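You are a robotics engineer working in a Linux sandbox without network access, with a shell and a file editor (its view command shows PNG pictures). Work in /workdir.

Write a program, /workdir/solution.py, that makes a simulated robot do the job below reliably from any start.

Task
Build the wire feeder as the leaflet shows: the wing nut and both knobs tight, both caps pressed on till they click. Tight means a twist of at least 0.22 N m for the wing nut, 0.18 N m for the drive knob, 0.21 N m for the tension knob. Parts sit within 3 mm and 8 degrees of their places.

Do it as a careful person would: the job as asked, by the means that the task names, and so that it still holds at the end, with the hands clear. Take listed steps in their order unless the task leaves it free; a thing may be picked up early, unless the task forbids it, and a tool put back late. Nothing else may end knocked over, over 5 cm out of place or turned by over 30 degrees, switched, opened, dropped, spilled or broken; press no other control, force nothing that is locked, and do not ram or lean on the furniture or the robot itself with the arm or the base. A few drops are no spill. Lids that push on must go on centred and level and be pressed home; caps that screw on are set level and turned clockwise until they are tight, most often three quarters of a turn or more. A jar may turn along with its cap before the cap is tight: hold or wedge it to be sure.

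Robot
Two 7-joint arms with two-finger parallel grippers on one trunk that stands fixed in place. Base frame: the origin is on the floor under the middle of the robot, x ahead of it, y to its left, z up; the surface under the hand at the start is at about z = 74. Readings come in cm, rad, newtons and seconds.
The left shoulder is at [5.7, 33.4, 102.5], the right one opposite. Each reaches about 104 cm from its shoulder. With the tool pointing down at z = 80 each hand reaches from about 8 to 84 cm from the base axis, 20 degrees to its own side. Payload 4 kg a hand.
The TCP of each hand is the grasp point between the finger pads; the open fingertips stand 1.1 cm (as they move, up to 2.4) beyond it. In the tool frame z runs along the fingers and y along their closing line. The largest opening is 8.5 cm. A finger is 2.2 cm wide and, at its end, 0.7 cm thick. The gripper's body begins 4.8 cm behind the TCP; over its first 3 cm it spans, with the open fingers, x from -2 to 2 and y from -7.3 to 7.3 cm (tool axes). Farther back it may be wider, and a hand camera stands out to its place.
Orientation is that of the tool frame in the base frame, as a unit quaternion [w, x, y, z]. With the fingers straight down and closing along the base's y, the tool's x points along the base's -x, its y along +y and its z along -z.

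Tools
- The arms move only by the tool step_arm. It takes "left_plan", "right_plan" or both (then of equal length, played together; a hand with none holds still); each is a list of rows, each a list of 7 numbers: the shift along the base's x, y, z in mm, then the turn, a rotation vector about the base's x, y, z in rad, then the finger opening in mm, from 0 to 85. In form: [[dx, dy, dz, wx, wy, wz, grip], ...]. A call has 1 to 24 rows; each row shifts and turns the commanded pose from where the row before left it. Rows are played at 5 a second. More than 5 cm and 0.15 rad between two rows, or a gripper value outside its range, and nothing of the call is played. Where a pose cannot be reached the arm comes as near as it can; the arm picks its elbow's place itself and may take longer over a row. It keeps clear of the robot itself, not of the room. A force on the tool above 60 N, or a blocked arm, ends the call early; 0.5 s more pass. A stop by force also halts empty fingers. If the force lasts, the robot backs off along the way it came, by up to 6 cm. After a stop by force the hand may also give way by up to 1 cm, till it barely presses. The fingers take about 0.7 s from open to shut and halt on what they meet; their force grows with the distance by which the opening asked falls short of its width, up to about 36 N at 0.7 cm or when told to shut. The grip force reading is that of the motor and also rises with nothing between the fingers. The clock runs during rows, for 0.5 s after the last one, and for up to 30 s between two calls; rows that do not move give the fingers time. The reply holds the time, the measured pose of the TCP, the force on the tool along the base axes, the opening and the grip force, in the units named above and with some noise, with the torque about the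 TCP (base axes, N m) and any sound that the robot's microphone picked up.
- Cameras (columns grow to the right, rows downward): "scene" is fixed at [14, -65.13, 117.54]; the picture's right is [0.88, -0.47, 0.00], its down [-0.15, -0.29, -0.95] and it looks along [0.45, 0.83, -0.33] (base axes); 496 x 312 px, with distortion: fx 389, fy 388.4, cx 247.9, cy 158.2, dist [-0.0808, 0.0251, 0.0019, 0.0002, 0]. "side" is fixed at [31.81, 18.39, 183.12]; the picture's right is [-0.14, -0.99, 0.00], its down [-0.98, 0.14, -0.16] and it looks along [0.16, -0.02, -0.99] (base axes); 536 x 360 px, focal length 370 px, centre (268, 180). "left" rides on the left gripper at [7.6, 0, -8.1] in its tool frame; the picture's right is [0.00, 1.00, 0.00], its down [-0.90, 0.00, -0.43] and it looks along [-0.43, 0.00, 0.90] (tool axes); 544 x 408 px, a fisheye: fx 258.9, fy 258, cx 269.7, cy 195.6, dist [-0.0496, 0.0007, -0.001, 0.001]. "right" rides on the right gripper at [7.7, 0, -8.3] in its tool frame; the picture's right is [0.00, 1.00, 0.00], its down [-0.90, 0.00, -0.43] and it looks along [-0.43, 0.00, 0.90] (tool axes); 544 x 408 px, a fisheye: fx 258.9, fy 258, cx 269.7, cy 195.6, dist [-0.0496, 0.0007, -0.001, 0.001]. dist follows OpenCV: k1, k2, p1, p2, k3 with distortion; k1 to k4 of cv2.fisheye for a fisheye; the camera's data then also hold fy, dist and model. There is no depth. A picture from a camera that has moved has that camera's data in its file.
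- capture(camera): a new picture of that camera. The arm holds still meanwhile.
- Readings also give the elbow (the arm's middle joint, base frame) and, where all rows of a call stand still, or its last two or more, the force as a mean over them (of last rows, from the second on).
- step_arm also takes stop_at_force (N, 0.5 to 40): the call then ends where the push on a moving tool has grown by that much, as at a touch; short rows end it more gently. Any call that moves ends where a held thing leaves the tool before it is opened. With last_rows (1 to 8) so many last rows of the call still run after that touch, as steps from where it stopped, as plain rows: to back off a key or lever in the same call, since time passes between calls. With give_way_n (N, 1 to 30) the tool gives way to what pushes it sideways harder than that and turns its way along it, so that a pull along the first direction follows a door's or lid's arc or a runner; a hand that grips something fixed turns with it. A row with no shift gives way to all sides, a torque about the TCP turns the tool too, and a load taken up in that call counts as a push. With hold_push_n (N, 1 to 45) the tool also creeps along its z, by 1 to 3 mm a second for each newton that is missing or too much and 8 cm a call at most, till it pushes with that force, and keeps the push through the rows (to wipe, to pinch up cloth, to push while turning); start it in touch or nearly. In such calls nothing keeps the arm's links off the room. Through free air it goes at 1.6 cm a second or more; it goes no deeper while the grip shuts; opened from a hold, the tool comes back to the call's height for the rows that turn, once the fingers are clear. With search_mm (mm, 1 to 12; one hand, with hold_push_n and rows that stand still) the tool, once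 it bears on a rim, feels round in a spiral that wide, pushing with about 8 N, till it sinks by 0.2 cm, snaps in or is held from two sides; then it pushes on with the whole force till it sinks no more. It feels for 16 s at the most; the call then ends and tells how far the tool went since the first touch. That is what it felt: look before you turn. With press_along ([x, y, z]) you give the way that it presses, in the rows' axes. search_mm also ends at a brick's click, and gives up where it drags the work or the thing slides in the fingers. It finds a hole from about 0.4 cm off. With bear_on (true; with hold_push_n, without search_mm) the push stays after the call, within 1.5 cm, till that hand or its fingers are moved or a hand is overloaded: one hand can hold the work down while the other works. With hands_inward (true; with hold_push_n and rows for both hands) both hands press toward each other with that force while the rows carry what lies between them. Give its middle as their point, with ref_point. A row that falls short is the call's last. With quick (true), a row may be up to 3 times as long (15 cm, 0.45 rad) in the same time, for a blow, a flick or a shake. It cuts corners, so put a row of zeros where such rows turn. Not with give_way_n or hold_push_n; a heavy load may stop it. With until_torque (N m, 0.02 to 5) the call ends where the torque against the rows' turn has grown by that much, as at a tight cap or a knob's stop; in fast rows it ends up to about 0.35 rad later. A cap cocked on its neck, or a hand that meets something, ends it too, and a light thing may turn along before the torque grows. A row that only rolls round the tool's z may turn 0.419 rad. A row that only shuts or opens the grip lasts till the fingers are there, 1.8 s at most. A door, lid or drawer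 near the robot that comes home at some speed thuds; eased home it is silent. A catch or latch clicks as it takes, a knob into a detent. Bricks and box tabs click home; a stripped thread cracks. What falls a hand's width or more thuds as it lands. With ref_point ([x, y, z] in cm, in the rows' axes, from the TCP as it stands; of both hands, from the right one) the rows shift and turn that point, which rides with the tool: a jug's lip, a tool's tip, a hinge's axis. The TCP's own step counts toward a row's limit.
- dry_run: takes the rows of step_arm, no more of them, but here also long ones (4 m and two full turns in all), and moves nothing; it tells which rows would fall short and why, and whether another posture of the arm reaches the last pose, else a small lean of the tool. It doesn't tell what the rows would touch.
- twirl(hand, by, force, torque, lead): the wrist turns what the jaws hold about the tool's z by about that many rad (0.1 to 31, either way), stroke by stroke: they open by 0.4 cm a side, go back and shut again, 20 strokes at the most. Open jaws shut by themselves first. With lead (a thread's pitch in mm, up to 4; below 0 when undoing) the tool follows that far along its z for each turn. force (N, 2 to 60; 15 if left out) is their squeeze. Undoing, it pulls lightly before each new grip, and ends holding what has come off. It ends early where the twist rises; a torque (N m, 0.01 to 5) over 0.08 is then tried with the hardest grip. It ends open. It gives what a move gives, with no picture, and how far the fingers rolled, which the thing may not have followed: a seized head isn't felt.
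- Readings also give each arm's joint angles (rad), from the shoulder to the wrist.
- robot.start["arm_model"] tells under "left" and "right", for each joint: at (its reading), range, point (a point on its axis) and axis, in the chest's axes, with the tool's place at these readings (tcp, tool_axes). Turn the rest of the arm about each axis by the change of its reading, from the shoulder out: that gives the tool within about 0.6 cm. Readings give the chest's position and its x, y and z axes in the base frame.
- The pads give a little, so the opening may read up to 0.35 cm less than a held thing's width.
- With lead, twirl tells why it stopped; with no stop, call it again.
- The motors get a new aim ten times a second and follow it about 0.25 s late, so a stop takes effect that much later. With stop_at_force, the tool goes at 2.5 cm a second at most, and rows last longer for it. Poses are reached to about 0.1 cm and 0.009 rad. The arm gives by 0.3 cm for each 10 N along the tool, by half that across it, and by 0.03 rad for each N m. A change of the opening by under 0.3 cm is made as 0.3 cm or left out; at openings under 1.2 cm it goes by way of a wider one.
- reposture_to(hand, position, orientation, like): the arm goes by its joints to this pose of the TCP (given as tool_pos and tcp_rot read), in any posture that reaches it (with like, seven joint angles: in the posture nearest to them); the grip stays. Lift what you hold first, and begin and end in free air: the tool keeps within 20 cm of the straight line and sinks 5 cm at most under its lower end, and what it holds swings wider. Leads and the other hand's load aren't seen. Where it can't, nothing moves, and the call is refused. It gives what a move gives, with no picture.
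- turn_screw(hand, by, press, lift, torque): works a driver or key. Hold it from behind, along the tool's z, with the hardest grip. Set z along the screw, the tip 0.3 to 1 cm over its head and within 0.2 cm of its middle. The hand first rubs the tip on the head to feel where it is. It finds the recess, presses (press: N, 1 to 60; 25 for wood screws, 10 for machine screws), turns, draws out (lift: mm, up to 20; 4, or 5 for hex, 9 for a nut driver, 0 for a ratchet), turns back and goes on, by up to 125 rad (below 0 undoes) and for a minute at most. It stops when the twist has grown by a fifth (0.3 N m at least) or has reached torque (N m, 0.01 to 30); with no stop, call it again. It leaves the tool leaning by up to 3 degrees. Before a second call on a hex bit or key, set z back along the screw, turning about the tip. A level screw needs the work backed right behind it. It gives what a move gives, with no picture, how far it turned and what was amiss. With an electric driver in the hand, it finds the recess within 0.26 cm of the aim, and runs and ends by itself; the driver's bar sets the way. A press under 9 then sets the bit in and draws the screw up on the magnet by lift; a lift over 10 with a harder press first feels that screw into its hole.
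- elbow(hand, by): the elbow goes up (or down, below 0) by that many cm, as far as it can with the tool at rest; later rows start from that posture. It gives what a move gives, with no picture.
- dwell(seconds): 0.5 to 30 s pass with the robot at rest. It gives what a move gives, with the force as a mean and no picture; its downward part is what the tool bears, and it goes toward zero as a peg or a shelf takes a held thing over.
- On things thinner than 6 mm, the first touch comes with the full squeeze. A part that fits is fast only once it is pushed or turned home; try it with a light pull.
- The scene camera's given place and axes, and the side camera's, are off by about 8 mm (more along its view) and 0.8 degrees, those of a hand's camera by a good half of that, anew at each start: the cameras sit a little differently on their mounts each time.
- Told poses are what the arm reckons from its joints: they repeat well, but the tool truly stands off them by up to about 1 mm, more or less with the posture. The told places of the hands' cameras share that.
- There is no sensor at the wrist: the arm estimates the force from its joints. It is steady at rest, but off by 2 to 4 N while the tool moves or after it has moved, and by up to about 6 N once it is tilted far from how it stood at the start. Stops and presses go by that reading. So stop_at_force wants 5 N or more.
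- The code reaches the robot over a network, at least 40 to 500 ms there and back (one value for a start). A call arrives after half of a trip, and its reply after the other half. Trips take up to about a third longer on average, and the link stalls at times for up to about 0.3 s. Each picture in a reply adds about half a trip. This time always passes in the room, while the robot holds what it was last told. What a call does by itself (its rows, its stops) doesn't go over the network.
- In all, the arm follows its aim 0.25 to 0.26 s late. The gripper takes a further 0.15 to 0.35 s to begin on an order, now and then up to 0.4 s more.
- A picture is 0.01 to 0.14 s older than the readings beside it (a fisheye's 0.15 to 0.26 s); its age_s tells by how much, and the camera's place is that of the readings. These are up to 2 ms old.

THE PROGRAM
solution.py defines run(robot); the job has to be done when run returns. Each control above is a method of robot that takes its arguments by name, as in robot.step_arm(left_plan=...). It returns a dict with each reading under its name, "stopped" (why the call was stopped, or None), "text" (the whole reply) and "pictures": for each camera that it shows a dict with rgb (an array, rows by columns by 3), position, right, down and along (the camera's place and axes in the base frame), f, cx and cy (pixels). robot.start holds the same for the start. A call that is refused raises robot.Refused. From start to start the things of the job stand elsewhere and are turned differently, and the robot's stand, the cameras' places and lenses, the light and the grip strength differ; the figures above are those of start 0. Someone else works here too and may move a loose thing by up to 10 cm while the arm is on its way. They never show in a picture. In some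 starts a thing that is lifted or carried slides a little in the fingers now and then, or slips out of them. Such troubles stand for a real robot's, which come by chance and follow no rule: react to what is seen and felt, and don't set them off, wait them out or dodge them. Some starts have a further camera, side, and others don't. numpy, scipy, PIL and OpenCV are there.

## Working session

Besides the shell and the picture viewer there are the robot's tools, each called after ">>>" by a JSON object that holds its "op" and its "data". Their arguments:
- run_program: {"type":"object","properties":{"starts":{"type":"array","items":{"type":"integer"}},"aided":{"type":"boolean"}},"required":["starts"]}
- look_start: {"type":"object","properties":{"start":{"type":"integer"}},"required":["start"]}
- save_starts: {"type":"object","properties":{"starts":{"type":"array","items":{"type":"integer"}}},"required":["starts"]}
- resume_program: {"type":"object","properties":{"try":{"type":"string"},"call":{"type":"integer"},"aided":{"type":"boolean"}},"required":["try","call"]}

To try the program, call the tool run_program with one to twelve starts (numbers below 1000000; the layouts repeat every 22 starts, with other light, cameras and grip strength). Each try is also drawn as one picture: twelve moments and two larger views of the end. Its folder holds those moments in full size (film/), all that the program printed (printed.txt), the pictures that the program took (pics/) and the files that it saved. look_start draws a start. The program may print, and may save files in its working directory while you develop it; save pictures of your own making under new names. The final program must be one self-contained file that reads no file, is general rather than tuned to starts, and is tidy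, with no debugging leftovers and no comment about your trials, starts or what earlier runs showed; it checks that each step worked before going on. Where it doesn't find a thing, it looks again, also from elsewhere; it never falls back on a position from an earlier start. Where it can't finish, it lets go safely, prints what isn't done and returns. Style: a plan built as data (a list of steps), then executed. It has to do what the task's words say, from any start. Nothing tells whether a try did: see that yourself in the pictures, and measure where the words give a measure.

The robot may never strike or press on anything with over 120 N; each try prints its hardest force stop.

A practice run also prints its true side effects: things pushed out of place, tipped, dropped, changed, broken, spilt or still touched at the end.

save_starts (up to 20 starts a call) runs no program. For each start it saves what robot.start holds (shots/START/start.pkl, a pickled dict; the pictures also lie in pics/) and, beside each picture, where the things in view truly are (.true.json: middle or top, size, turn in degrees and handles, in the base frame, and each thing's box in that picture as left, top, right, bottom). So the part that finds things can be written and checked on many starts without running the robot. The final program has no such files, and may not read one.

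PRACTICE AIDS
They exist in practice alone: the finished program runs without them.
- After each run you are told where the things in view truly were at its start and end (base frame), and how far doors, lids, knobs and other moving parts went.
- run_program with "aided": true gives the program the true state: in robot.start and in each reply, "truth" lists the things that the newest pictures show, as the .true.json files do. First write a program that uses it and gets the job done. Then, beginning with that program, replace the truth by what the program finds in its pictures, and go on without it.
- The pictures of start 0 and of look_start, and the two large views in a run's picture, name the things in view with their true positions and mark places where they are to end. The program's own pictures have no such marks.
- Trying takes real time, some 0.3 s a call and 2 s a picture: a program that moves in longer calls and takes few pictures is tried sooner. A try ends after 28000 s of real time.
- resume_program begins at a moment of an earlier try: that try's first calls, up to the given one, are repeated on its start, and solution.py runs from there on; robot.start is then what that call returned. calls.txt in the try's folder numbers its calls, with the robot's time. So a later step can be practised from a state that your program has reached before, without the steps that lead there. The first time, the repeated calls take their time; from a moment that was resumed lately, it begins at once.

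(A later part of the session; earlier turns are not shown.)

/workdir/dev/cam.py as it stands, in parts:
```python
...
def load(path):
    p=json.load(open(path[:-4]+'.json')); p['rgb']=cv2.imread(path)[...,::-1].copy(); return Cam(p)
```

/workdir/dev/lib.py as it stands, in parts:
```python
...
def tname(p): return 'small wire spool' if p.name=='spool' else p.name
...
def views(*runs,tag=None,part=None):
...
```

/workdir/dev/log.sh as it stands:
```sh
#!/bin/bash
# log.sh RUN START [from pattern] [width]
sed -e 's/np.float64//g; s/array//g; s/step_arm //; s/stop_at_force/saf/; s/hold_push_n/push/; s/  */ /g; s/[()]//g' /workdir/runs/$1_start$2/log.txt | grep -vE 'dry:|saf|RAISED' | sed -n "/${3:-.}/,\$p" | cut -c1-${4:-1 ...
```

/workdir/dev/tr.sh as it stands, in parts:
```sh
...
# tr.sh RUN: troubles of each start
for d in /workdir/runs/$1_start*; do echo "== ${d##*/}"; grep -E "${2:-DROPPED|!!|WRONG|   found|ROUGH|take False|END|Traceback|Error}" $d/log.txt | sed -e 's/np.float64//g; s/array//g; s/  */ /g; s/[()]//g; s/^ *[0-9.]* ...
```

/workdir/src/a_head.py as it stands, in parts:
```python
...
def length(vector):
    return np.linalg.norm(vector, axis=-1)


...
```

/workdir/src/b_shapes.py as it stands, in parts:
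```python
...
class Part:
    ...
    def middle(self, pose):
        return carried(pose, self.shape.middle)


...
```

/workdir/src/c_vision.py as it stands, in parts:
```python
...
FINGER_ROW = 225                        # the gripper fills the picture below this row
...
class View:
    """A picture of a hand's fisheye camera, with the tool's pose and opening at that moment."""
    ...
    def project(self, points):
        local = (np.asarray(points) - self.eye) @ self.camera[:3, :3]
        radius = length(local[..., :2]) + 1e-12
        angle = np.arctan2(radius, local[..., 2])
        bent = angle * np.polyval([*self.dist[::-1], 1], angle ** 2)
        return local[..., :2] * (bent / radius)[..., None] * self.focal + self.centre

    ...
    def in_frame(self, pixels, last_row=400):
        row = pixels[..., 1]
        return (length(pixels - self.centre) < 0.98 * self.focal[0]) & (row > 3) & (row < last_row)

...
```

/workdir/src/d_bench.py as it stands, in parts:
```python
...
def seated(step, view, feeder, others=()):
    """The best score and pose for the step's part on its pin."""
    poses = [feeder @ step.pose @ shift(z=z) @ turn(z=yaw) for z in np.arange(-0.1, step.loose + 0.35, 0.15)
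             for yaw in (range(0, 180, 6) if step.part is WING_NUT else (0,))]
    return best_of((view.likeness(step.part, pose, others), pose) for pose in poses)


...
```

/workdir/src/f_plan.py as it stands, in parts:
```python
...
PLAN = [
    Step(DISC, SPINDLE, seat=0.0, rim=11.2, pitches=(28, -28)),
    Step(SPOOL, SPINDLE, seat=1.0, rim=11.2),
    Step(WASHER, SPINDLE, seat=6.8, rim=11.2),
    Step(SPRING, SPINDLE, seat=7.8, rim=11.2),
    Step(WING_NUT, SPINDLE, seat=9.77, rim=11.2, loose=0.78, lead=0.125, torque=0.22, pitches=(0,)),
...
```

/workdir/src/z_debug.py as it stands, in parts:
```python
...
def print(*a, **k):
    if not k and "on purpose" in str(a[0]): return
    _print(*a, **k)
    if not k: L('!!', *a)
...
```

```bash
cd /workdir; for s in 8 18; do dev/log.sh 034 $s 'SPOOL' 200 | sed -n '1,9p'; done;  dev/log.sh 034 12 'TENSION' 200 | sed -n '1,9p'; ls runs/034_start13; cat > dev/t_spring.py <<'EOF'
import glob,pickle,numpy as np
for f in sorted(glob.glob('/workdir/runs/03[0-9]*/views.pkl')):
    V=pickle.load(open(f,'rb')); T={}
    for d in V:
        for t in d['truth'] or (): T[t['name']]=t
    if 'wing nut' in T and T['wing nut']['centre'][2]<89.8 and T['wing nut']['centre'][2]>89:
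        print(f.split('/')[-2],np.round(np.subtract(T['brake spring']['centre'],T['wing nut']['centre']),2),T['brake spring']['tilt'],T['brake spring'].get('size'))
EOF
python3 dev/t_spring.py
```

```text
 175.9 #75 SPOOL plan 0.4s left final cost 0.6 [ 44.72 27.03 80.99 135. 0. ] [ 57.03 11.55 86.72 119.89 0. ] 
 182.7 #78 locate 0s True 0.79 [44.7 27.05 76.9 ] 0 -0 TRUE [44.7, 27.1, 76.9] yaw -58.0 tilt 0
 192.9 #84 !! the fingers did not find the spool
 258.3 #115 sight 12 views 15s missing [] 
 258.3 #115 survey 16.7s [56.93 4.1 78.73] -89.9880534763719 missing []
 258.3 #115 found spool 1 False [39.29, 26.98, 76.9 ], 0 TRUE [39.3, 27.0, 76.9] yaw -55.0 tilt 0
 281.9 #118 SPOOL plan 0.5s left final cost 0.7 [ 39.29 26.98 80.99 120. 0. ] [ 56.93 11.6 86.72 180.01 0. ] 
 285.7 #120 locate 1s True 0.8 [39.29 26.95 76.9 ] 0 -0 TRUE [39.3, 27.0, 76.9] yaw -55.0 tilt 0
 295.6 #127 held 0.8 [ 0.01, 0.05, -0. ], [39.25, 26.92, 76.9 ], 0.0 TRUE [39.3, 27.0, 76.9] yaw -55.0 tilt 0
 172.8 #78 SPOOL plan 0.7s left final cost 0.7 [ 40.67 16.67 80.99 135. 0. ] [ 56.9 6.35 86.71 119.96 0. ] 
 179.7 #81 locate 0s True 0.79 [40.65 16.57 76.9 ] 0 -0 TRUE [40.8, 16.8, 76.9] yaw -121.0 tilt 0
 189.3 #87 !! the fingers did not find the spool
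 252.3 #118 sight 12 views 15s missing [] 
 252.3 #118 survey 17.1s [56.98 -1.04 78.72] -90.04974129089386 missing []
 252.3 #118 found spool 1 False [48.32, 22.71, 76.9 ], 0 TRUE [48.4, 22.8, 76.9] yaw -126.0 tilt 0
 276.3 #121 SPOOL plan 0.5s left final cost 0.7 [ 48.32 22.71 80.99 105. 0. ] [ 56.98 6.46 86.71 194.95 0. ] 
 280.4 #123 locate 0s True 0.8 [48.28 22.57 76.9 ] 0 -0 TRUE [48.4, 22.8, 76.9] yaw -126.0 tilt 0
 287.2 #128 held 0.81 [ 0.04, 0.11, -0. ], [48.19, 22.51, 76.9 ], 0.0 TRUE [48.3, 22.8, 76.9] yaw -126.0 tilt 0
1271.1 #777 TENSION KNOB plan 0.6s right final cost 0.6 [ 41.64 -4.87 77.76 -135. 0. ] [ 61.67 -2.5 84.21 -135. 0. ] 
1276.3 #779 locate 0s True 0.74 [41.74 -4.88 75.5 ] 0 -0 TRUE [41.6, -4.9, 75.5] yaw -167.0 tilt 0
1276.3 #779 take False w 4.56
1276.3 #780 TENSION KNOB plan 0.5s right final cost 0.6 [ 41.74 -4.88 77.76 -180. 0. ] [ 61.67 -2.5 84.21 -135. 0. ] 
1279.4 #782 locate 0s True 0.74 [41.77 -4.88 75.5 ] 0 -0 TRUE [41.6, -4.9, 75.5] yaw -167.0 tilt 0
1288.6 #788 !! the fingers did not find the tension knob
1350.9 #820 sight 12 views 3s missing [] 
1350.9 #820 survey 5.0s [56.88 8.98 78.69] -89.21143806528951 missing []
1350.9 #820 found tension knob 1 False [33.75, -7.35, 75.5 ], 0 TRUE [33.7, -7.2, 75.5] yaw -173.0 tilt 0
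all.txt
benches.pkl
calls.txt
film
film.png
log.txt
pics
printed.txt
solution.py
views.pkl
030_start0 [-0.1  0.1 -2. ] 0 [1.8, 1.7, 2.0]
030_start4 [ 0.   0.1 -2.1] 0 [1.8, 1.7, 2.0]
030_start5 [ 0.   0.1 -2. ] 0 [1.8, 1.7, 2.0]
030_start6 [ 0.   0.1 -2.1] 0 [1.8, 1.7, 2.0]
033_start10 [ 0.  0. -2.] 0 [1.8, 1.7, 2.0]
033_start7 [ 0.  -0.1 -2.1] 0 [1.8, 1.7, 2.0]
033_start8 [ 0.   0.1 -2. ] 0 [1.8, 1.7, 2.0]
033_start9 [ 0.1 -0.2 -2. ] 0 [1.8, 1.7, 2.0]
034_start11 [ 0.   0.2 -2. ] 0 [1.8, 1.7, 2.0]
034_start12 [-0.2  0.2 -2. ] 0 [1.8, 1.7, 2.0]
034_start13 [ 0.   0.1 -2. ] 0 [1.8, 1.7, 2.0]
034_start14 [-0.1  0.  -2.1] 0 [1.8, 1.7, 2.0]
034_start15 [-0.2 -0.1 -2. ] 0 [1.8, 1.7, 2.0]
034_start17 [-0.1 -0.1 -2.1] 0 [1.8, 1.7, 2.0]
034_start18 [ 0.2  0.1 -2. ] 0 [1.8, 1.7, 2.0]
034_start19 [-0.2  0.  -2. ] 0 [1.8, 1.7, 2.0]
034_start8 [ 0.  0. -2.] 0 [1.8, 1.7, 2.0]
```

```bash
cd /workdir; for d in runs/03[034]_start*; do echo -n "${d##*/} "; sed -e 's/np.float64//g; s/array//g; s/  */ /g; s/[()]//g' $d/log.txt | sed -n '/BRAKE SPRING/,/WING NUT/p' | grep -E 'inserted|on_pin|search' | sed -e 's/^ *[0-9.]* #[0-9]*//' | cut -c1-125 | tr '\n' ' '; echo; done | sed -e 's/on_pin.*TRUE/TRUE/' | cut -c1-150
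cat > dev/t_pin.py <<'EOF'
exec(open('/workdir/dev/lib.py').read())
for r in sorted(glob.glob('/workdir/runs/03[0-4]_*/views.pkl')):
    run=r.split('/')[-2]
    if len(sys.argv)>1 and not any(run.startswith(a) for a in sys.argv[1:]): continue
    D=[d for d in views(run+'/..'+'/'+run) if d['run']==run] if 0 else None
    raw=pickle.load(open(r,'rb')); groups=[]; cur=[]
    for d in raw:
        if d['tag']=='tour': cur.append(d)
        elif cur: groups.append(cur); cur=[]
    for g in groups[1:]:
        st=next((s for s in PLAN if s.part.name not in g[0]['fitted']),None)
        if st is None: continue
        V=[View(dict(d['cam'],rgb=cv2.imdecode(d['png'],1)),d['tool'],d['width'],d['mount']) for d in g[:12]]
        F=g[-1]['feeder']; seat=F@st.pose
        V=[v for v in V if v.in_frame(v.project(seat[:3,3]),FINGER_ROW)]
        V=sorted(V,key=lambda v:length(v.eye-seat[:3,3]))[:5]
        sc=[seated(st,v,F)[0] for v in V]
        T={}
        for d in g:
            for t in d['truth'] or (): T[t['name']]=t
        t=T.get(tname(st.part)); on=t and length(np.array(t['centre'])-st.part.middle(seat))<1.2
        print(st.part.name,run,'%.2f'%np.median(sc),'ON' if on else '')
EOF
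python3 dev/t_pin.py | sort | awk '{k=$1" "$2; if($2 ~ /^03/) k=$1; a[k]=a[k]" "$(NF-($NF=="ON"))($NF=="ON"?"*":"")} END{for(k in a) print k":"a[k]}'
```

```text
030_start0  inserted [-0. 0.03 0.03 0.04 -0.01]  TRUE [56.9, 21.6, 87.6] yaw -28.0 tilt 0 
030_start4  inserted [ 0.01 -0.03 0.09 -0.09 -0.02]  TRUE [56.9, 21.6, 87.6] yaw 40.0 tilt 0 
030_start5  inserted [ 0.04 0.02 0.03 -0.03 0.15]  TRUE [57.0, 16.6, 87.6] yaw -11.0 tilt 0 
030_start6  inserted [ 0.01 0.01 0.08 -0.12 -0.14]  TRUE [57.0, 11.6, 87.6] yaw 127.0 tilt 0 
033_start10  step_arm {'hold_push_n': 8, 'search_mm': 4} [57.08, 1.59, 89.57] F [-0.6, -1.2, 0.1] Tz 0.19 w 1.72 STOP the left tool went   inserted [-
033_start7  inserted [ 0.01 -0.06 0.09 0.01 -0.08]  TRUE [57.0, 11.4, 87.6] yaw 42.0 tilt 0 
033_start8  inserted [ 0.08 0.04 0.06 -0.19 -0.17]  TRUE [57.0, 11.6, 87.6] yaw -8.0 tilt 0 
033_start9  inserted [ 0.06 0.01 -0.02 0.09 0.03]  TRUE [57.1, 6.4, 87.6] yaw 162.0 tilt 0 
034_start11  inserted [ 0.04 -0.06 0.06 0.15 -0.03]  TRUE [56.9, 6.7, 87.6] yaw -155.0 tilt 0 
034_start12  inserted [ 0.03 -0.04 0.12 -0.04 0.16]  TRUE [56.8, 16.6, 87.6] yaw 8.0 tilt 0 
034_start13  inserted [ 0.04 -0.01 0.06 -0.21 0.11]  TRUE [56.9, 6.6, 87.6] yaw -2.0 tilt 0 
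034_start14  inserted [ 0.02 0.04 0.11 -0.03 -0.21]  TRUE [56.9, 1.5, 87.6] yaw 41.0 tilt 0 
034_start15  inserted [ 0.06 0.02 -0.01 -0.17 -0.22]  TRUE [56.8, 11.4, 87.6] yaw 63.0 tilt 0 
034_start17  inserted [ 0.04 -0.02 0.1 -0.09 -0.11]  TRUE [62.0, 6.4, 87.6] yaw 68.0 tilt 0 
034_start18  step_arm {'hold_push_n': 8, 'search_mm': 4} [57.16, 6.56, 89.57] F [1.3, -0.7, 5.0] Tz 0.09 w 1.72 the left tool went since   inserted [ 
034_start19  inserted [ 0.01 -0.02 0.1 0.05 -0.11]  TRUE [56.8, 11.5, 87.6] yaw 90.0 tilt 0 
034_start8  inserted [ 0.03 -0.03 0.07 0.08 0.03]  TRUE [57.0, 11.5, 87.6] yaw -7.0 tilt 0 
pressure arm: 0.25* 0.00 0.00
pressure roller: 0.00 0.00 0.00
shaft spacer: 0.17 0.19 0.15 0.24 0.57*
drive roll: 0.12 0.13
wing nut: 0.28 0.39 0.35 0.33 0.27 0.30 0.37 0.39 0.42 0.42 0.43 0.45
brake spring: 0.04 0.04 0.05 0.03 0.04 0.06 0.02 0.03
spool washer: 0.01 0.01
spool: 0.11 0.13 0.13 0.10 0.11 0.11 0.11 0.12 0.12 0.14 0.15 0.15 0.15 0.13 0.09 0.09 0.10 0.10 0.10 0.11 0.11 0.11 0.11 0.12 0.12 0.12 0.12 0.12 0.13 0.12 0.12 0.12 0.12 0.13 0.13 0.13 0.13 0.13 0.13 0.15 0.10 0.10 0.10 0.13 0.10
pivot cap: 0.00 0.00
drive knob: 0.12 0.13 0.13 0.14 0.14 0.16 0.16 0.17 0.17 0.12 0.14 0.17 0.17 0.17 0.17 0.17 0.18 0.18 0.19
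inlet guide: 0.15 0.12 0.13 0.15 0.15 0.15 0.18 0.19 0.19 0.20 0.20 0.20 0.20 0.20 0.22
brake disc: 0.03 0.04 0.03 0.04 0.03
tension knob: 0.00 0.00 0.00 0.00 0.00
outlet guide: 0.00
```

```bash
cd /workdir; for d in runs/03[34]_start*; do echo -n "${d##*/}: "; sed -e 's/np.float64//g; s/array//g; s/  */ /g; s/[()]//g' $d/log.txt | awk '/ twist /{t=t" "$4} /tightened/{n=split(t,a," "); printf "[%s %s %s | %s] ",a[n-2],a[n-1],a[n],$4; t=""}'; echo; done; grep -ho 'heard: [a-z ,]*' runs/03[34]_*/all.txt | sort | uniq -c | sort -rn | head
```

```text
033_start10: [0.46 0.39 0.42 | 6.43] [0.29 0.26 0.34 | 6.17] [0.51 0.77 0.52 | 6.53] 
033_start7: [0.32 0.62 0.52 | 6.46] [0.29 0.68 0.51 | 6.25] [0.64 0.49 0.46 | 6.82] 
033_start8: [0.55 0.32 0.43 | 6.40] [0.39 0.52 0.40 | 6.28] 
033_start9: [0.33 0.43 0.41 | 6.41] [0.45 0.35 0.48 | 6.22] [0.38 0.32 0.36 | 6.10] 
034_start11: [0.44 0.35 0.42 | 6.39] [0.25 0.37 0.32 | 6.22] [0.42 0.56 0.63 | 6.18] 
034_start12: [0.43 0.37 0.33 | 6.42] [0.33 0.33 0.32 | 6.25] [0.38 0.32 0.44 | 6.20] 
034_start13: [0.32 0.44 0.39 | 6.41] [0.38 0.41 0.28 | 6.29] [0.36 0.56 0.33 | 6.31] 
034_start14: [0.47 0.57 0.72 | 6.49] [0.39 0.42 0.33 | 6.49] [0.40 0.48 0.31 | 6.28] 
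034_start15: [0.44 0.45 0.37 | 6.17] [0.25 0.37 0.34 | 6.27] [0.64 0.48 0.36 | 6.25] 
034_start17: [0.39 0.46 0.51 | 6.43] [0.56 0.44 0.45 | 6.23] [0.41 0.46 0.59 | 6.14] 
034_start18: [0.32 0.19 0.44 | 6.56] [0.24 0.26 0.28 | 6.51] [0.57 0.37 0.56 | 6.23] 
034_start19: [0.37 0.37 0.41 | 6.50] [0.40 0.40 0.37 | 6.50] [0.27 0.28 0.36 | 6.36] 
034_start8: [0.42 0.44 0.52 | 6.42] [0.42 0.38 0.46 | 6.26] [0.46 0.46 0.50 | 6.20] 
     24 heard: snap
      3 heard: thud stopped in row 
      2 heard: snap stopped in row 
```

>>> {"op": "run_program", "data": {"starts": [110,111,112,113,114,115,116,117,118,119,120,121], "aided": true}}

```text
start 110: the program ran to its end; ended at 1334 s after 844 calls; force stops 0; side effects: none; picture: runs/035_start110/film.png
truly, at the start (base frame, cm): brake disc middle [40.3, 30.3, 74.5], turned -179.0 degrees; small wire spool middle [56.2, 44.1, 76.9], turned -16.0 degrees; spool washer middle [69.3, 25.9, 74.5], turned -46.0 degrees; brake spring middle [46.9, 13.7, 75.0], turned 3.0 degrees; inlet guide middle [67.0, -16.9, 75.3], turned -168.0 degrees; outlet guide middle [48.8, -5.3, 75.3], turned -91.0 degrees; shaft spacer middle [44.7, 5.2, 74.5], turned 1.0 degrees; drive roll middle [52.6, -12.8, 74.6], turned 166.0 degrees; pressure arm middle [75.1, 13.5, 75.5], turned 118.0 degrees; pressure roller middle [63.0, -10.1, 74.6], turned 114.0 degrees; wing nut middle [66.9, 37.9, 74.8], turned 132.0 degrees; drive knob middle [69.9, -10.5, 75.4], turned 75.0 degrees; roller cap middle [71.2, 1.3, 74.7], turned -7.0 degrees; pivot cap middle [34.8, -2.1, 74.8], turned -73.0 degrees; tension knob middle [78.2, -13.6, 75.5], turned 135.0 degrees; short tube middle [54.3, -23.7, 75.2], turned 0.0 degrees
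truly, at the end (base frame, cm): brake disc middle [57.0, 21.5, 79.3], turned -153.0 degrees; small wire spool middle [57.0, 21.5, 82.7], turned -37.0 degrees; spool washer middle [57.0, 21.6, 86.1], turned -70.0 degrees; brake spring middle [56.9, 21.4, 87.6], turned -38.0 degrees; inlet guide middle [57.0, 11.9, 80.1], turned -90.0 degrees; outlet guide middle [57.0, 1.9, 80.1], turned -89.0 degrees; shaft spacer middle [55.5, 7.0, 79.3], turned -32.0 degrees; drive roll middle [55.5, 7.0, 80.4], turned 176.0 degrees; pressure arm middle [60.3, 6.8, 80.3], turned -90.0 degrees; pressure roller middle [58.6, 6.9, 80.4], turned 39.0 degrees; wing nut middle [57.0, 21.5, 89.6], turned 87.0 degrees; drive knob middle [55.5, 7.0, 82.4], turned 14.0 degrees; roller cap middle [58.6, 7.0, 81.8], turned 8.0 degrees; pivot cap middle [61.8, 11.2, 80.6], turned -57.0 degrees; tension knob middle [61.8, 2.5, 81.3], turned 109.0 degrees; magnet middle [47.5, 57.0, 75.7], turned -90.0 degrees

start 111: the program ran to its end; ended at 1478 s after 819 calls; force stops 0; side effects: none; picture: runs/035_start111/film.png
truly, at the start (base frame, cm): brake disc middle [41.9, 21.1, 74.5], turned -82.0 degrees; small wire spool middle [47.1, 37.3, 76.9], turned 94.0 degrees; spool washer middle [65.7, 34.4, 74.5], turned 71.0 degrees; brake spring middle [73.5, 26.1, 75.0], turned 54.0 degrees; inlet guide middle [51.5, -8.5, 75.3], turned -65.0 degrees; outlet guide middle [60.7, -9.0, 75.3], turned -53.0 degrees; shaft spacer middle [68.6, -7.7, 74.5], turned 46.0 degrees; drive roll middle [69.7, 14.7, 74.6], turned -80.0 degrees; pressure arm middle [77.5, -20.0, 75.5], turned 3.0 degrees; pressure roller middle [39.7, -5.0, 74.6], turned 17.0 degrees; wing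 nut middle [45.6, 9.9, 74.8], turned -156.0 degrees; drive knob middle [41.8, 0.6, 75.4], turned -66.0 degrees; roller cap middle [45.2, -14.8, 74.7], turned 12.0 degrees; pivot cap middle [71.4, 2.4, 74.8], turned 114.0 degrees; tension knob middle [66.4, -13.1, 75.5], turned 163.0 degrees; feeder base middle [57.0, 14.0, 82.0], turned -90.0 degrees
truly, at the end (base frame, cm): brake disc middle [57.0, 21.6, 79.3], turned -56.0 degrees; small wire spool middle [57.0, 21.5, 82.7], turned 72.0 degrees; spool washer middle [56.9, 21.6, 86.1], turned 60.0 degrees; brake spring middle [56.8, 21.5, 87.6], turned 59.0 degrees; inlet guide middle [57.0, 11.9, 80.1], turned -90.0 degrees; outlet guide middle [57.0, 1.9, 80.1], turned -89.0 degrees; shaft spacer middle [55.4, 7.0, 79.3], turned 58.0 degrees; drive roll middle [55.4, 7.0, 80.4], turned 176.0 degrees; pressure arm middle [60.3, 6.8, 80.3], turned -90.0 degrees; pressure roller middle [58.6, 6.9, 80.4], turned 47.0 degrees; wing nut middle [57.0, 21.5, 89.6], turned 88.0 degrees; drive knob middle [55.4, 7.0, 82.4], turned -115.0 degrees; roller cap middle [58.6, 7.0, 81.8], turned 43.0 degrees; pivot cap middle [61.8, 11.2, 80.6], turned 115.0 degrees; tension knob middle [61.8, 2.5, 81.3], turned 134.0 degrees; magnet middle [47.5, 57.0, 75.7], turned -90.0 degrees

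start 112: the program ran to its end; ended at 1618 s after 1003 calls; force stops 0; side effects: none; picture: runs/035_start112/film.png
truly, at the start (base frame, cm): brake disc middle [75.0, 30.0, 74.5], turned -166.0 degrees; small wire spool middle [49.9, 39.0, 76.9], turned 59.0 degrees; spool washer middle [74.4, 13.9, 74.5], turned -37.0 degrees; brake spring middle [68.0, 35.3, 75.0], turned 58.0 degrees; inlet guide middle [45.2, 4.4, 75.3], turned 118.0 degrees; outlet guide middle [59.3, -15.5, 75.3], turned -4.0 degrees; shaft spacer middle [44.7, -12.7, 74.5], turned 170.0 degrees; drive roll middle [74.3, -13.5, 74.6], turned 38.0 degrees; pressure arm middle [77.8, -0.6, 75.5], turned -21.0 degrees; pressure roller middle [73.9, 7.4, 74.6], turned 122.0 degrees; wing nut middle [43.5, 14.1, 74.8], turned -170.0 degrees; drive knob middle [60.9, -8.3, 75.4], turned 103.0 degrees; roller cap middle [69.4, -17.8, 74.7], turned 54.0 degrees; pivot cap middle [81.0, 14.6, 74.8], turned -39.0 degrees; tension knob middle [50.4, -3.4, 75.5], turned -77.0 degrees; feeder base middle [62.0, 14.0, 82.0], turned -90.0 degrees
truly, at the end (base frame, cm): brake disc middle [62.0, 21.5, 79.3], turned -170.0 degrees; small wire spool middle [62.0, 21.5, 82.7], turned 39.0 degrees; spool washer middle [62.1, 21.5, 86.1], turned -65.0 degrees; brake spring middle [62.1, 21.7, 87.6], turned 6.0 degrees; inlet guide middle [62.0, 11.9, 80.1], turned -90.0 degrees; outlet guide middle [62.0, 1.9, 80.1], turned -90.0 degrees; shaft spacer middle [60.5, 7.0, 79.3], turned 153.0 degrees; drive roll middle [60.5, 7.0, 80.4], turned 86.0 degrees; pressure arm middle [65.2, 6.8, 80.3], turned -90.0 degrees; pressure roller middle [63.5, 6.9, 80.4], turned -75.0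 degrees; wing nut middle [62.0, 21.5, 89.6], turned -95.0 degrees; drive knob middle [60.5, 7.0, 82.4], turned 51.0 degrees; roller cap middle [63.5, 7.0, 81.8], turned 25.0 degrees; pivot cap middle [66.9, 11.2, 80.7], turned -55.0 degrees; tension knob middle [66.8, 2.5, 81.3], turned -133.0 degrees; magnet middle [52.5, 57.0, 75.7], turned -90.0 degrees
the brake spring slipped out of the fingers
the inlet guide slipped out of the fingers

start 113: the program ran to its end; ended at 1451 s after 850 calls; force stops 0; side effects: none; picture: runs/035_start113/film.png
truly, at the start (base frame, cm): brake disc middle [57.1, 22.5, 74.5], turned 131.0 degrees; small wire spool middle [41.3, 10.1, 76.9], turned -36.0 degrees; spool washer middle [62.3, 15.1, 74.5], turned -116.0 degrees; brake spring middle [75.4, 14.5, 75.0], turned 55.0 degrees; inlet guide middle [46.5, -31.1, 75.3], turned 141.0 degrees; outlet guide middle [35.9, -15.5, 75.3], turned 67.0 degrees; shaft spacer middle [42.0, -8.2, 74.5], turned -165.0 degrees; drive roll middle [42.6, -21.9, 74.6], turned -99.0 degrees; pressure arm middle [87.6, -35.3, 75.5], turned 51.0 degrees; pressure roller middle [53.7, -25.7, 74.6], turned 145.0 degrees; wing nut middle [62.3, -29.0, 74.8], turned -31.0 degrees; drive knob middle [73.8, -4.2, 75.4], turned -85.0 degrees; roller cap middle [70.4, 0.0, 74.7], turned 169.0 degrees; pivot cap middle [68.1, -23.4, 74.8], turned 88.0 degrees; tension knob middle [76.0, -17.3, 75.5], turned -21.0 degrees; magnet middle [53.7, 37.0, 75.7], turned -90.0 degrees
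truly, at the end (base frame, cm): small wire spool middle [57.0, 1.5, 82.7], turned -51.0 degrees; spool washer middle [57.1, 1.5, 86.1], turned -118.0 degrees; brake spring middle [56.9, 1.6, 87.6], turned 70.0 degrees; inlet guide middle [57.0, -8.0, 80.1], turned -90.0 degrees; outlet guide middle [57.0, -18.0, 80.1], turned -90.0 degrees; shaft spacer middle [55.4, -13.0, 79.3], turned -154.0 degrees; drive roll middle [55.5, -13.0, 80.4], turned -94.0 degrees; pressure arm middle [60.2, -13.1, 80.3], turned -89.0 degrees; pressure roller middle [58.5, -13.0, 80.4], turned 85.0 degrees; wing nut middle [57.0, 1.5, 89.6], turned 178.0 degrees; drive knob middle [55.5, -13.0, 82.4], turned -142.0 degrees; roller cap middle [58.6, -13.0, 81.9], turned 155.0 degrees; pivot cap middle [61.8, -8.8, 80.6], turned 73.0 degrees; tension knob middle [61.8, -17.5, 81.3], turned -80.0 degrees; magnet middle [47.5, 37.0, 75.7], turned -90.0 degrees; magnet middle [53.7, 37.0, 75.7], turned -90.0 degrees

start 114: the program ran to its end; ended at 4570 s after 1939 calls; force stops 0; side effects: none; picture: runs/035_start114/film.png
truly, at the start (base frame, cm): brake disc middle [83.9, 44.4, 74.5], turned 148.0 degrees; small wire spool middle [58.5, 40.2, 76.9], turned -67.0 degrees; spool washer middle [71.2, 35.9, 74.5], turned 108.0 degrees; brake spring middle [78.4, 22.7, 75.0], turned 40.0 degrees; inlet guide middle [39.9, -17.4, 75.3], turned -17.0 degrees; outlet guide middle [75.4, -15.1, 75.3], turned -19.0 degrees; shaft spacer middle [69.5, 22.5, 74.5], turned -31.0 degrees; drive roll middle [64.0, -9.1, 74.6], turned -30.0 degrees; pressure arm middle [69.7, 8.8, 75.5], turned -93.0 degrees; pressure roller middle [63.9, -20.4, 74.6], turned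 -171.0 degrees; wing nut middle [72.8, -0.7, 74.8], turned -85.0 degrees; drive knob middle [63.1, -3.5, 75.4], turned 117.0 degrees; roller cap middle [68.8, 29.6, 74.7], turned 92.0 degrees; pivot cap middle [46.4, -3.9, 74.8], turned -132.0 degrees; tension knob middle [44.2, 5.0, 75.5], turned 109.0 degrees; magnet middle [47.5, 57.0, 75.7], turned -90.0 degrees
truly, at the end (base frame, cm): brake disc middle [57.0, 21.6, 79.3], turned 83.0 degrees; small wire spool middle [57.1, 21.5, 82.7], turned -116.0 degrees; spool washer middle [57.1, 21.6, 86.1], turned 98.0 degrees; brake spring middle [56.9, 21.6, 87.6], turned 15.0 degrees; inlet guide middle [57.0, 11.9, 80.1], turned -90.0 degrees; outlet guide middle [57.0, 1.9, 80.1], turned -90.0 degrees; shaft spacer middle [55.5, 7.0, 79.3], turned -49.0 degrees; drive roll middle [55.5, 7.0, 80.4], turned -6.0 degrees; pressure arm middle [76.2, 5.1, 74.8], turned -90.0 degrees; pressure roller middle [63.9, -20.4, 74.6], turned -171.0 degrees; wing nut middle [57.0, 21.5, 89.6], turned 100.0 degrees; drive knob middle [55.5, 7.0, 82.4], turned 73.0 degrees; roller cap middle [68.8, 29.6, 74.7], turned 92.0 degrees; pivot cap middle [46.4, -3.9, 74.8], turned -132.0 degrees; tension knob middle [44.2, 5.0, 75.5], turned 109.0 degrees; magnet middle [47.5, 57.0, 75.7], turned -90.0 degrees
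the spool slipped out of the fingers
the spool slipped out of the fingers
the wing nut slipped out of the fingers
the wing nut has shifted in the fingers
the fingers did not find the wing nut
the fingers did not find the wing nut
the pressure arm slipped out of the fingers
no way to take the pressure arm was found
no way to take the pressure arm was found
no way to take the pressure arm was found
no way to take the pressure arm was found
no way to take the pressure arm was found
no way to take the pressure arm was found
no way to take the pressure arm was found
no way to take the pressure arm was found
no way to take the pressure arm was found
Not done: pressure arm, pressure roller, pivot cap, roller cap, tension knob

start 115: the program ran to its end; ended at 1624 s after 930 calls; force stops 0; side effects: none; picture: runs/035_start115/film.png
truly, at the start (base frame, cm): brake disc middle [72.7, 24.5, 74.5], turned -165.0 degrees; small wire spool middle [42.9, 30.5, 76.9], turned 96.0 degrees; spool washer middle [58.7, 30.2, 74.5], turned -42.0 degrees; brake spring middle [75.2, 36.1, 75.0], turned -27.0 degrees; inlet guide middle [57.5, -12.5, 75.3], turned -38.0 degrees; outlet guide middle [50.0, -15.3, 75.3], turned -40.0 degrees; shaft spacer middle [73.1, -8.6, 74.5], turned 94.0 degrees; drive roll middle [55.3, -20.8, 74.6], turned 176.0 degrees; pressure arm middle [74.1, 9.9, 75.5], turned 65.0 degrees; pressure roller middle [41.8, -15.3, 74.6], turned 76.0 degrees; wing nut middle [67.7, 31.1, 74.8], turned 26.0 degrees; drive knob middle [44.3, 12.7, 75.4], turned -20.0 degrees; roller cap middle [68.4, -6.7, 74.7], turned 78.0 degrees; pivot cap middle [63.3, -13.1, 74.8], turned 31.0 degrees; tension knob middle [79.6, -20.8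, 75.5], turned 33.0 degrees; feeder base middle [57.0, 9.0, 82.0], turned -90.0 degrees
truly, at the end (base frame, cm): brake disc middle [57.0, 16.6, 79.3], turned 145.0 degrees; small wire spool middle [57.1, 16.5, 82.7], turned 73.0 degrees; spool washer middle [57.1, 16.5, 86.1], turned -55.0 degrees; brake spring middle [57.1, 16.6, 87.5], turned -25.0 degrees; inlet guide middle [57.0, 7.0, 80.1], turned -90.0 degrees; outlet guide middle [57.1, -3.1, 80.1], turned -90.0 degrees; shaft spacer middle [55.5, 2.0, 79.3], turned 122.0 degrees; drive roll middle [55.5, 2.0, 80.4], turned 176.0 degrees; pressure arm middle [60.3, 1.9, 80.3], turned -90.0 degrees; pressure roller middle [58.6, 2.0, 80.4], turned 45.0 degrees; wing nut middle [57.0, 16.5, 89.6], turned -105.0 degrees; drive knob middle [55.5, 2.0, 82.4], turned -83.0 degrees; roller cap middle [58.6, 2.1, 81.8], turned 80.0 degrees; pivot cap middle [61.8, 6.2, 80.6], turned 15.0 degrees; tension knob middle [61.8, -2.5, 81.3], turned -10.0 degrees; magnet middle [47.5, 52.0, 75.7], turned -90.0 degrees
the fingers did not find the wing nut

start 116: the program ran to its end; ended at 1729 s after 971 calls; force stops 0; side effects: none; picture: runs/035_start116/film.png
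truly, at the start (base frame, cm): brake disc middle [54.3, 35.7, 74.5], turned 113.0 degrees; small wire spool middle [61.0, 25.4, 76.9], turned -82.0 degrees; spool washer middle [74.3, 21.3, 74.5], turned -31.0 degrees; brake spring middle [73.8, 30.3, 75.0], turned 51.0 degrees; inlet guide middle [41.8, 0.2, 75.3], turned -144.0 degrees; outlet guide middle [61.0, -26.8, 75.3], turned 109.0 degrees; shaft spacer middle [74.9, -9.0, 74.5], turned 8.0 degrees; drive roll middle [82.3, -27.2, 74.6], turned 15.0 degrees; pressure arm middle [73.9, 4.2, 75.5], turned -51.0 degrees; pressure roller middle [45.5, -27.2, 74.6], turned -105.0 degrees; wing nut middle [51.5, 26.3, 74.8], turned -164.0 degrees; drive knob middle [45.8, 11.3, 75.4], turned -111.0 degrees; roller cap middle [50.7, -22.0, 74.7], turned -152.0 degrees; pivot cap middle [65.9, -21.9, 74.8], turned 66.0 degrees; tension knob middle [70.4, -28.1, 75.5], turned -44.0 degrees; short tube middle [54.3, -33.7, 75.2], turned 0.0 degrees
truly, at the end (base frame, cm): brake disc middle [57.1, 11.6, 79.3], turned 47.0 degrees; small wire spool middle [57.1, 11.6, 82.7], turned -98.0 degrees; spool washer middle [57.1, 11.6, 86.1], turned -45.0 degrees; brake spring middle [57.0, 11.6, 87.5], turned 51.0 degrees; inlet guide middle [57.0, 1.9, 80.1], turned -90.0 degrees; outlet guide middle [57.1, -8.1, 80.1], turned -90.0 degrees; shaft spacer middle [55.5, -3.0, 79.3], turned 64.0 degrees; drive roll middle [55.5, -3.0, 80.4], turned 86.0 degrees; pressure arm middle [60.3, -3.1, 80.3], turned -90.0 degrees; pressure roller middle [58.6, -3.0, 80.4], turned -135.0 degrees; wing nut middle [57.0, 11.5, 89.6], turned 63.0 degrees; drive knob middle [55.5, -3.0, 82.4], turned 165.0 degrees; roller cap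 middle [58.6, -3.0, 81.8], turned 177.0 degrees; pivot cap middle [61.8, 1.2, 80.6], turned 56.0 degrees; tension knob middle [61.8, -7.5, 81.3], turned -80.0 degrees; magnet middle [47.5, 47.0, 75.7], turned -90.0 degrees
the fingers did not find the spool
the wing nut slipped out of the fingers

start 117: the program ran to its end; ended at 1377 s after 836 calls; force stops 0; side effects: none; picture: runs/035_start117/film.png
truly, at the start (base frame, cm): brake disc middle [72.5, 20.4, 74.5], turned -172.0 degrees; small wire spool middle [61.2, 27.3, 76.9], turned 22.0 degrees; spool washer middle [43.3, 33.6, 74.5], turned 157.0 degrees; brake spring middle [72.6, 29.9, 75.0], turned 26.0 degrees; inlet guide middle [72.1, -15.4, 75.3], turned 164.0 degrees; outlet guide middle [53.6, -21.1, 75.3], turned -132.0 degrees; shaft spacer middle [61.7, -28.0, 74.5], turned -152.0 degrees; drive roll middle [35.7, -16.6, 74.6], turned -167.0 degrees; pressure arm middle [73.1, -1.1, 75.5], turned -140.0 degrees; pressure roller middle [40.3, -2.2, 74.6], turned -157.0 degrees; wing nut middle [77.7, 7.9, 74.8], turned 10.0 degrees; drive knob middle [71.6, -28.6, 75.4], turned 147.0 degrees; roller cap middle [69.6, -23.4, 74.7], turned -19.0 degrees; pivot cap middle [63.4, -14.7, 74.8], turned 16.0 degrees; tension knob middle [71.4, 11.9, 75.5], turned -109.0 degrees; feeder base middle [57.0, 4.0, 82.0], turned -90.0 degrees
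truly, at the end (base frame, cm): brake disc middle [57.0, 11.6, 79.3], turned 140.0 degrees; small wire spool middle [57.1, 11.5, 82.7], turned 4.0 degrees; spool washer middle [57.1, 11.6, 86.1], turned 151.0 degrees; brake spring middle [56.9, 11.6, 87.6], turned 34.0 degrees; inlet guide middle [57.0, 1.9, 80.1], turned -90.0 degrees; outlet guide middle [57.0, -8.1, 80.1], turned -90.0 degrees; shaft spacer middle [55.5, -3.0, 79.3], turned -169.0 degrees; drive roll middle [55.5, -3.0, 80.4], turned -94.0 degrees; pressure arm middle [60.3, -3.1, 80.3], turned -90.0 degrees; pressure roller middle [58.6, -3.0, 80.4], turned -171.0 degrees; wing nut middle [57.0, 11.5, 89.6], turned 135.0 degrees; drive knob middle [55.5, -3.0, 82.4], turned 101.0 degrees; roller cap middle [58.6, -3.0, 81.8], turned -49.0 degrees; pivot cap middle [61.8, 1.2, 80.7], turned -14.0 degrees; tension knob middle [61.8, -7.5, 81.3], turned -168.0 degrees; magnet middle [47.5, 47.0, 75.7], turned -90.0 degrees

start 118: the program ran to its end; ended at 1597 s after 842 calls; force stops 0; side effects: none; picture: runs/035_start118/film.png
truly, at the start (base frame, cm): brake disc middle [68.5, 27.2, 74.5], turned -26.0 degrees; small wire spool middle [44.7, 27.1, 76.9], turned -58.0 degrees; spool washer middle [69.2, 35.1, 74.5], turned -103.0 degrees; brake spring middle [54.4, 30.0, 75.0], turned -22.0 degrees; inlet guide middle [50.4, -18.8, 75.3], turned -95.0 degrees; outlet guide middle [67.3, -30.9, 75.3], turned -103.0 degrees; shaft spacer middle [69.5, 12.3, 74.5], turned -15.0 degrees; drive roll middle [55.4, -29.0, 74.6], turned 111.0 degrees; pressure arm middle [71.6, -4.0, 75.5], turned 60.0 degrees; pressure roller middle [66.5, -15.5, 74.6], turned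 -146.0 degrees; wing nut middle [67.5, 18.6, 74.8], turned -78.0 degrees; drive knob middle [46.7, -13.5, 75.4], turned -77.0 degrees; roller cap middle [46.0, -20.5, 74.7], turned -127.0 degrees; pivot cap middle [80.5, -25.4, 74.8], turned -147.0 degrees; tension knob middle [78.7, -16.5, 75.5], turned 4.0 degrees; feeder base middle [57.0, 4.0, 82.0], turned -90.0 degrees
truly, at the end (base frame, cm): brake disc middle [57.0, 11.5, 79.3], turned -77.0 degrees; small wire spool middle [57.0, 11.6, 82.7], turned -81.0 degrees; spool washer middle [57.0, 11.5, 86.1], turned -117.0 degrees; brake spring middle [57.0, 11.6, 87.5], turned -21.0 degrees; inlet guide middle [57.0, 1.9, 80.1], turned -90.0 degrees; outlet guide middle [57.0, -8.1, 80.1], turned -90.0 degrees; shaft spacer middle [55.4, -2.9, 79.3], turned -32.0 degrees; drive roll middle [55.4, -3.0, 80.4], turned 176.0 degrees; pressure arm middle [60.2, -3.1, 80.3], turned -90.0 degrees; pressure roller middle [58.6, -3.0, 80.4], turned 124.0 degrees; wing nut middle [57.0, 11.5, 89.6], turned 70.0 degrees; drive knob middle [55.4, -3.0, 82.4], turned -141.0 degrees; roller cap middle [58.6, -2.9, 81.8], turned -157.0 degrees; pivot cap middle [61.8, 1.2, 80.6], turned -118.0 degrees; tension knob middle [61.8, -7.5, 81.3], turned -29.0 degrees; magnet middle [47.5, 47.0, 75.7], turned -90.0 degrees
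the drive roll slipped out of the fingers

start 119: the program ran to its end; ended at 1618 s after 986 calls; force stops 0; side effects: none; picture: runs/035_start119/film.png
truly, at the start (base frame, cm): brake disc middle [73.3, 29.4, 74.5], turned -53.0 degrees; small wire spool middle [57.6, 25.1, 76.9], turned 98.0 degrees; spool washer middle [35.8, 11.2, 74.5], turned -100.0 degrees; brake spring middle [38.2, -5.0, 75.0], turned 147.0 degrees; inlet guide middle [79.1, -21.4, 75.3], turned -39.0 degrees; outlet guide middle [75.9, -12.4, 75.3], turned 176.0 degrees; shaft spacer middle [72.9, -23.8, 74.5], turned -54.0 degrees; drive roll middle [67.6, -24.8, 74.6], turned -49.0 degrees; pressure arm middle [72.7, -6.1, 75.5], turned -5.0 degrees; pressure roller middle [44.8, -23.6, 74.6], turned -66.0 degrees; wing nut middle [69.7, 4.7, 74.8], turned -164.0 degrees; drive knob middle [69.7, -35.2, 75.4], turned -126.0 degrees; roller cap middle [79.2, 10.8, 74.7], turned 147.0 degrees; pivot cap middle [55.3, -25.9, 74.8], turned 143.0 degrees; tension knob middle [60.4, -28.9, 75.5], turned 103.0 degrees; short tube middle [54.3, -38.7, 75.2], turned 0.0 degrees
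truly, at the end (base frame, cm): brake disc middle [57.1, 6.6, 79.3], turned -117.0 degrees; small wire spool middle [57.0, 6.6, 82.7], turned 75.0 degrees; spool washer middle [57.0, 6.6, 86.1], turned -114.0 degrees; brake spring middle [56.9, 6.6, 87.5], turned 147.0 degrees; inlet guide middle [57.0, -3.0, 80.1], turned -90.0 degrees; outlet guide middle [57.0, -13.0, 80.1], turned -90.0 degrees; shaft spacer middle [55.5, -8.0, 79.3], turned -42.0 degrees; drive roll middle [55.4, -8.0, 80.4], turned -4.0 degrees; pressure arm middle [60.3, -8.1, 80.3], turned -90.0 degrees; pressure roller middle [58.6, -8.0, 80.4], turned -95.0 degrees; wing nut middle [57.0, 6.5, 89.6], turned 65.0 degrees; drive knob middle [55.4, -8.0, 82.4], turned 159.0 degrees; roller cap middle [58.6, -7.9, 81.8], turned 147.0 degrees; pivot cap middle [61.8, -3.8, 80.6], turned 143.0 degrees; tension knob middle [61.8, -12.5, 81.3], turned 117.0 degrees; magnet middle [47.5, 42.0, 75.7], turned -90.0 degrees
the fingers did not find the tension knob

start 120: the program ran to its end; ended at 1289 s after 813 calls; force stops 0; side effects: none; picture: runs/035_start120/film.png
truly, at the start (base frame, cm): brake disc middle [66.5, 13.9, 74.5], turned -118.0 degrees; small wire spool middle [33.4, 16.0, 76.9], turned 144.0 degrees; spool washer middle [46.5, 22.1, 74.5], turned -14.0 degrees; brake spring middle [70.4, 20.7, 75.0], turned -82.0 degrees; inlet guide middle [61.1, -33.8, 75.3], turned -39.0 degrees; outlet guide middle [59.7, -29.2, 75.3], turned -14.0 degrees; shaft spacer middle [62.2, -23.7, 74.5], turned -79.0 degrees; drive roll middle [51.3, -27.4, 74.6], turned -171.0 degrees; pressure arm middle [69.1, -9.6, 75.5], turned -91.0 degrees; pressure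 roller middle [43.5, -34.9, 74.6], turned 14.0 degrees; wing nut middle [40.2, 3.1, 74.8], turned 5.0 degrees; drive knob middle [37.7, -7.4, 75.4], turned -14.0 degrees; roller cap middle [74.5, -11.9, 74.7], turned 2.0 degrees; pivot cap middle [72.4, -30.6, 74.8], turned -82.0 degrees; tension knob middle [73.9, -21.8, 75.5], turned -128.0 degrees; feeder base middle [57.0, -6.0, 82.0], turned -90.0 degrees
truly, at the end (base frame, cm): brake disc middle [57.0, 1.6, 79.3], turned 148.0 degrees; small wire spool middle [57.0, 1.5, 82.7], turned 127.0 degrees; spool washer middle [57.0, 1.5, 86.1], turned -27.0 degrees; brake spring middle [56.8, 1.4, 87.5], turned -66.0 degrees; inlet guide middle [57.0, -8.1, 80.1], turned -90.0 degrees; outlet guide middle [57.0, -18.1, 80.1], turned -90.0 degrees; shaft spacer middle [55.4, -13.0, 79.3], turned -111.0 degrees; drive roll middle [55.4, -13.0, 80.4], turned 176.0 degrees; pressure arm middle [60.2, -13.1, 80.3], turned -90.0 degrees; pressure roller middle [58.6, -13.0, 80.4], turned -11.0 degrees; wing nut middle [57.0, 1.5, 89.6], turned -114.0 degrees; drive knob middle [55.4, -13.0, 82.4], turned -64.0 degrees; roller cap middle [58.6, -13.0, 81.8], turned -28.0 degrees; pivot cap middle [61.8, -8.8, 80.6], turned -97.0 degrees; tension knob middle [61.8, -17.5, 81.3], turned -172.0 degrees; magnet middle [47.5, 37.0, 75.7], turned -90.0 degrees

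start 121: the program ran to its end; ended at 1626 s after 1055 calls; force stops 0; side effects: none; picture: runs/035_start121/film.png
truly, at the start (base frame, cm): brake disc middle [71.4, 13.6, 74.5], turned 72.0 degrees; small wire spool middle [44.5, 24.7, 76.9], turned -146.0 degrees; spool washer middle [76.8, 25.2, 74.5], turned 112.0 degrees; brake spring middle [42.3, 2.9, 75.0], turned -170.0 degrees; inlet guide middle [49.3, -23.3, 75.3], turned -21.0 degrees; outlet guide middle [40.5, -15.0, 75.3], turned -97.0 degrees; shaft spacer middle [45.7, -12.2, 74.5], turned -36.0 degrees; drive roll middle [58.1, -31.7, 74.6], turned 47.0 degrees; pressure arm middle [72.8, -20.9, 75.5], turned 151.0 degrees; pressure roller middle [64.8, -31.9, 74.6], turned -52.0 degrees; wing nut middle [68.8, -4.7, 74.8], turned 107.0 degrees; drive knob middle [74.2, 3.2, 75.4], turned -154.0 degrees; roller cap middle [41.0, -33.2, 74.7], turned -59.0 degrees; pivot cap middle [39.3, -27.7, 74.8], turned -140.0 degrees; tension knob middle [59.2, -21.7, 75.5], turned -39.0 degrees; short tube middle [54.3, -38.7, 75.2], turned 0.0 degrees
truly, at the end (base frame, cm): brake disc middle [57.1, 6.5, 79.3], turned 21.0 degrees; small wire spool middle [57.1, 6.5, 82.7], turned -170.0 degrees; spool washer middle [57.0, 6.4, 86.1], turned 102.0 degrees; brake spring middle [57.0, 6.4, 87.5], turned -123.0 degrees; inlet guide middle [57.1, -3.1, 80.1], turned -90.0 degrees; outlet guide middle [57.1, -13.1, 80.1], turned -90.0 degrees; shaft spacer middle [55.5, -8.0, 79.3], turned 23.0 degrees; drive roll middle [55.5, -8.0, 80.4], turned 86.0 degrees; pressure arm middle [60.3, -8.1, 80.3], turned -89.0 degrees; pressure roller middle [58.6, -8.1, 80.4],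 turned -157.0 degrees; wing nut middle [57.0, 6.5, 89.6], turned 67.0 degrees; drive knob middle [55.5, -8.0, 82.4], turned 136.0 degrees; roller cap middle [58.6, -8.0, 81.8], turned -88.0 degrees; pivot cap middle [61.8, -3.8, 80.6], turned -156.0 degrees; tension knob middle [61.9, -12.5, 81.3], turned -98.0 degrees; magnet middle [47.5, 42.0, 75.7], turned -90.0 degrees
the wing nut is not where it was
```

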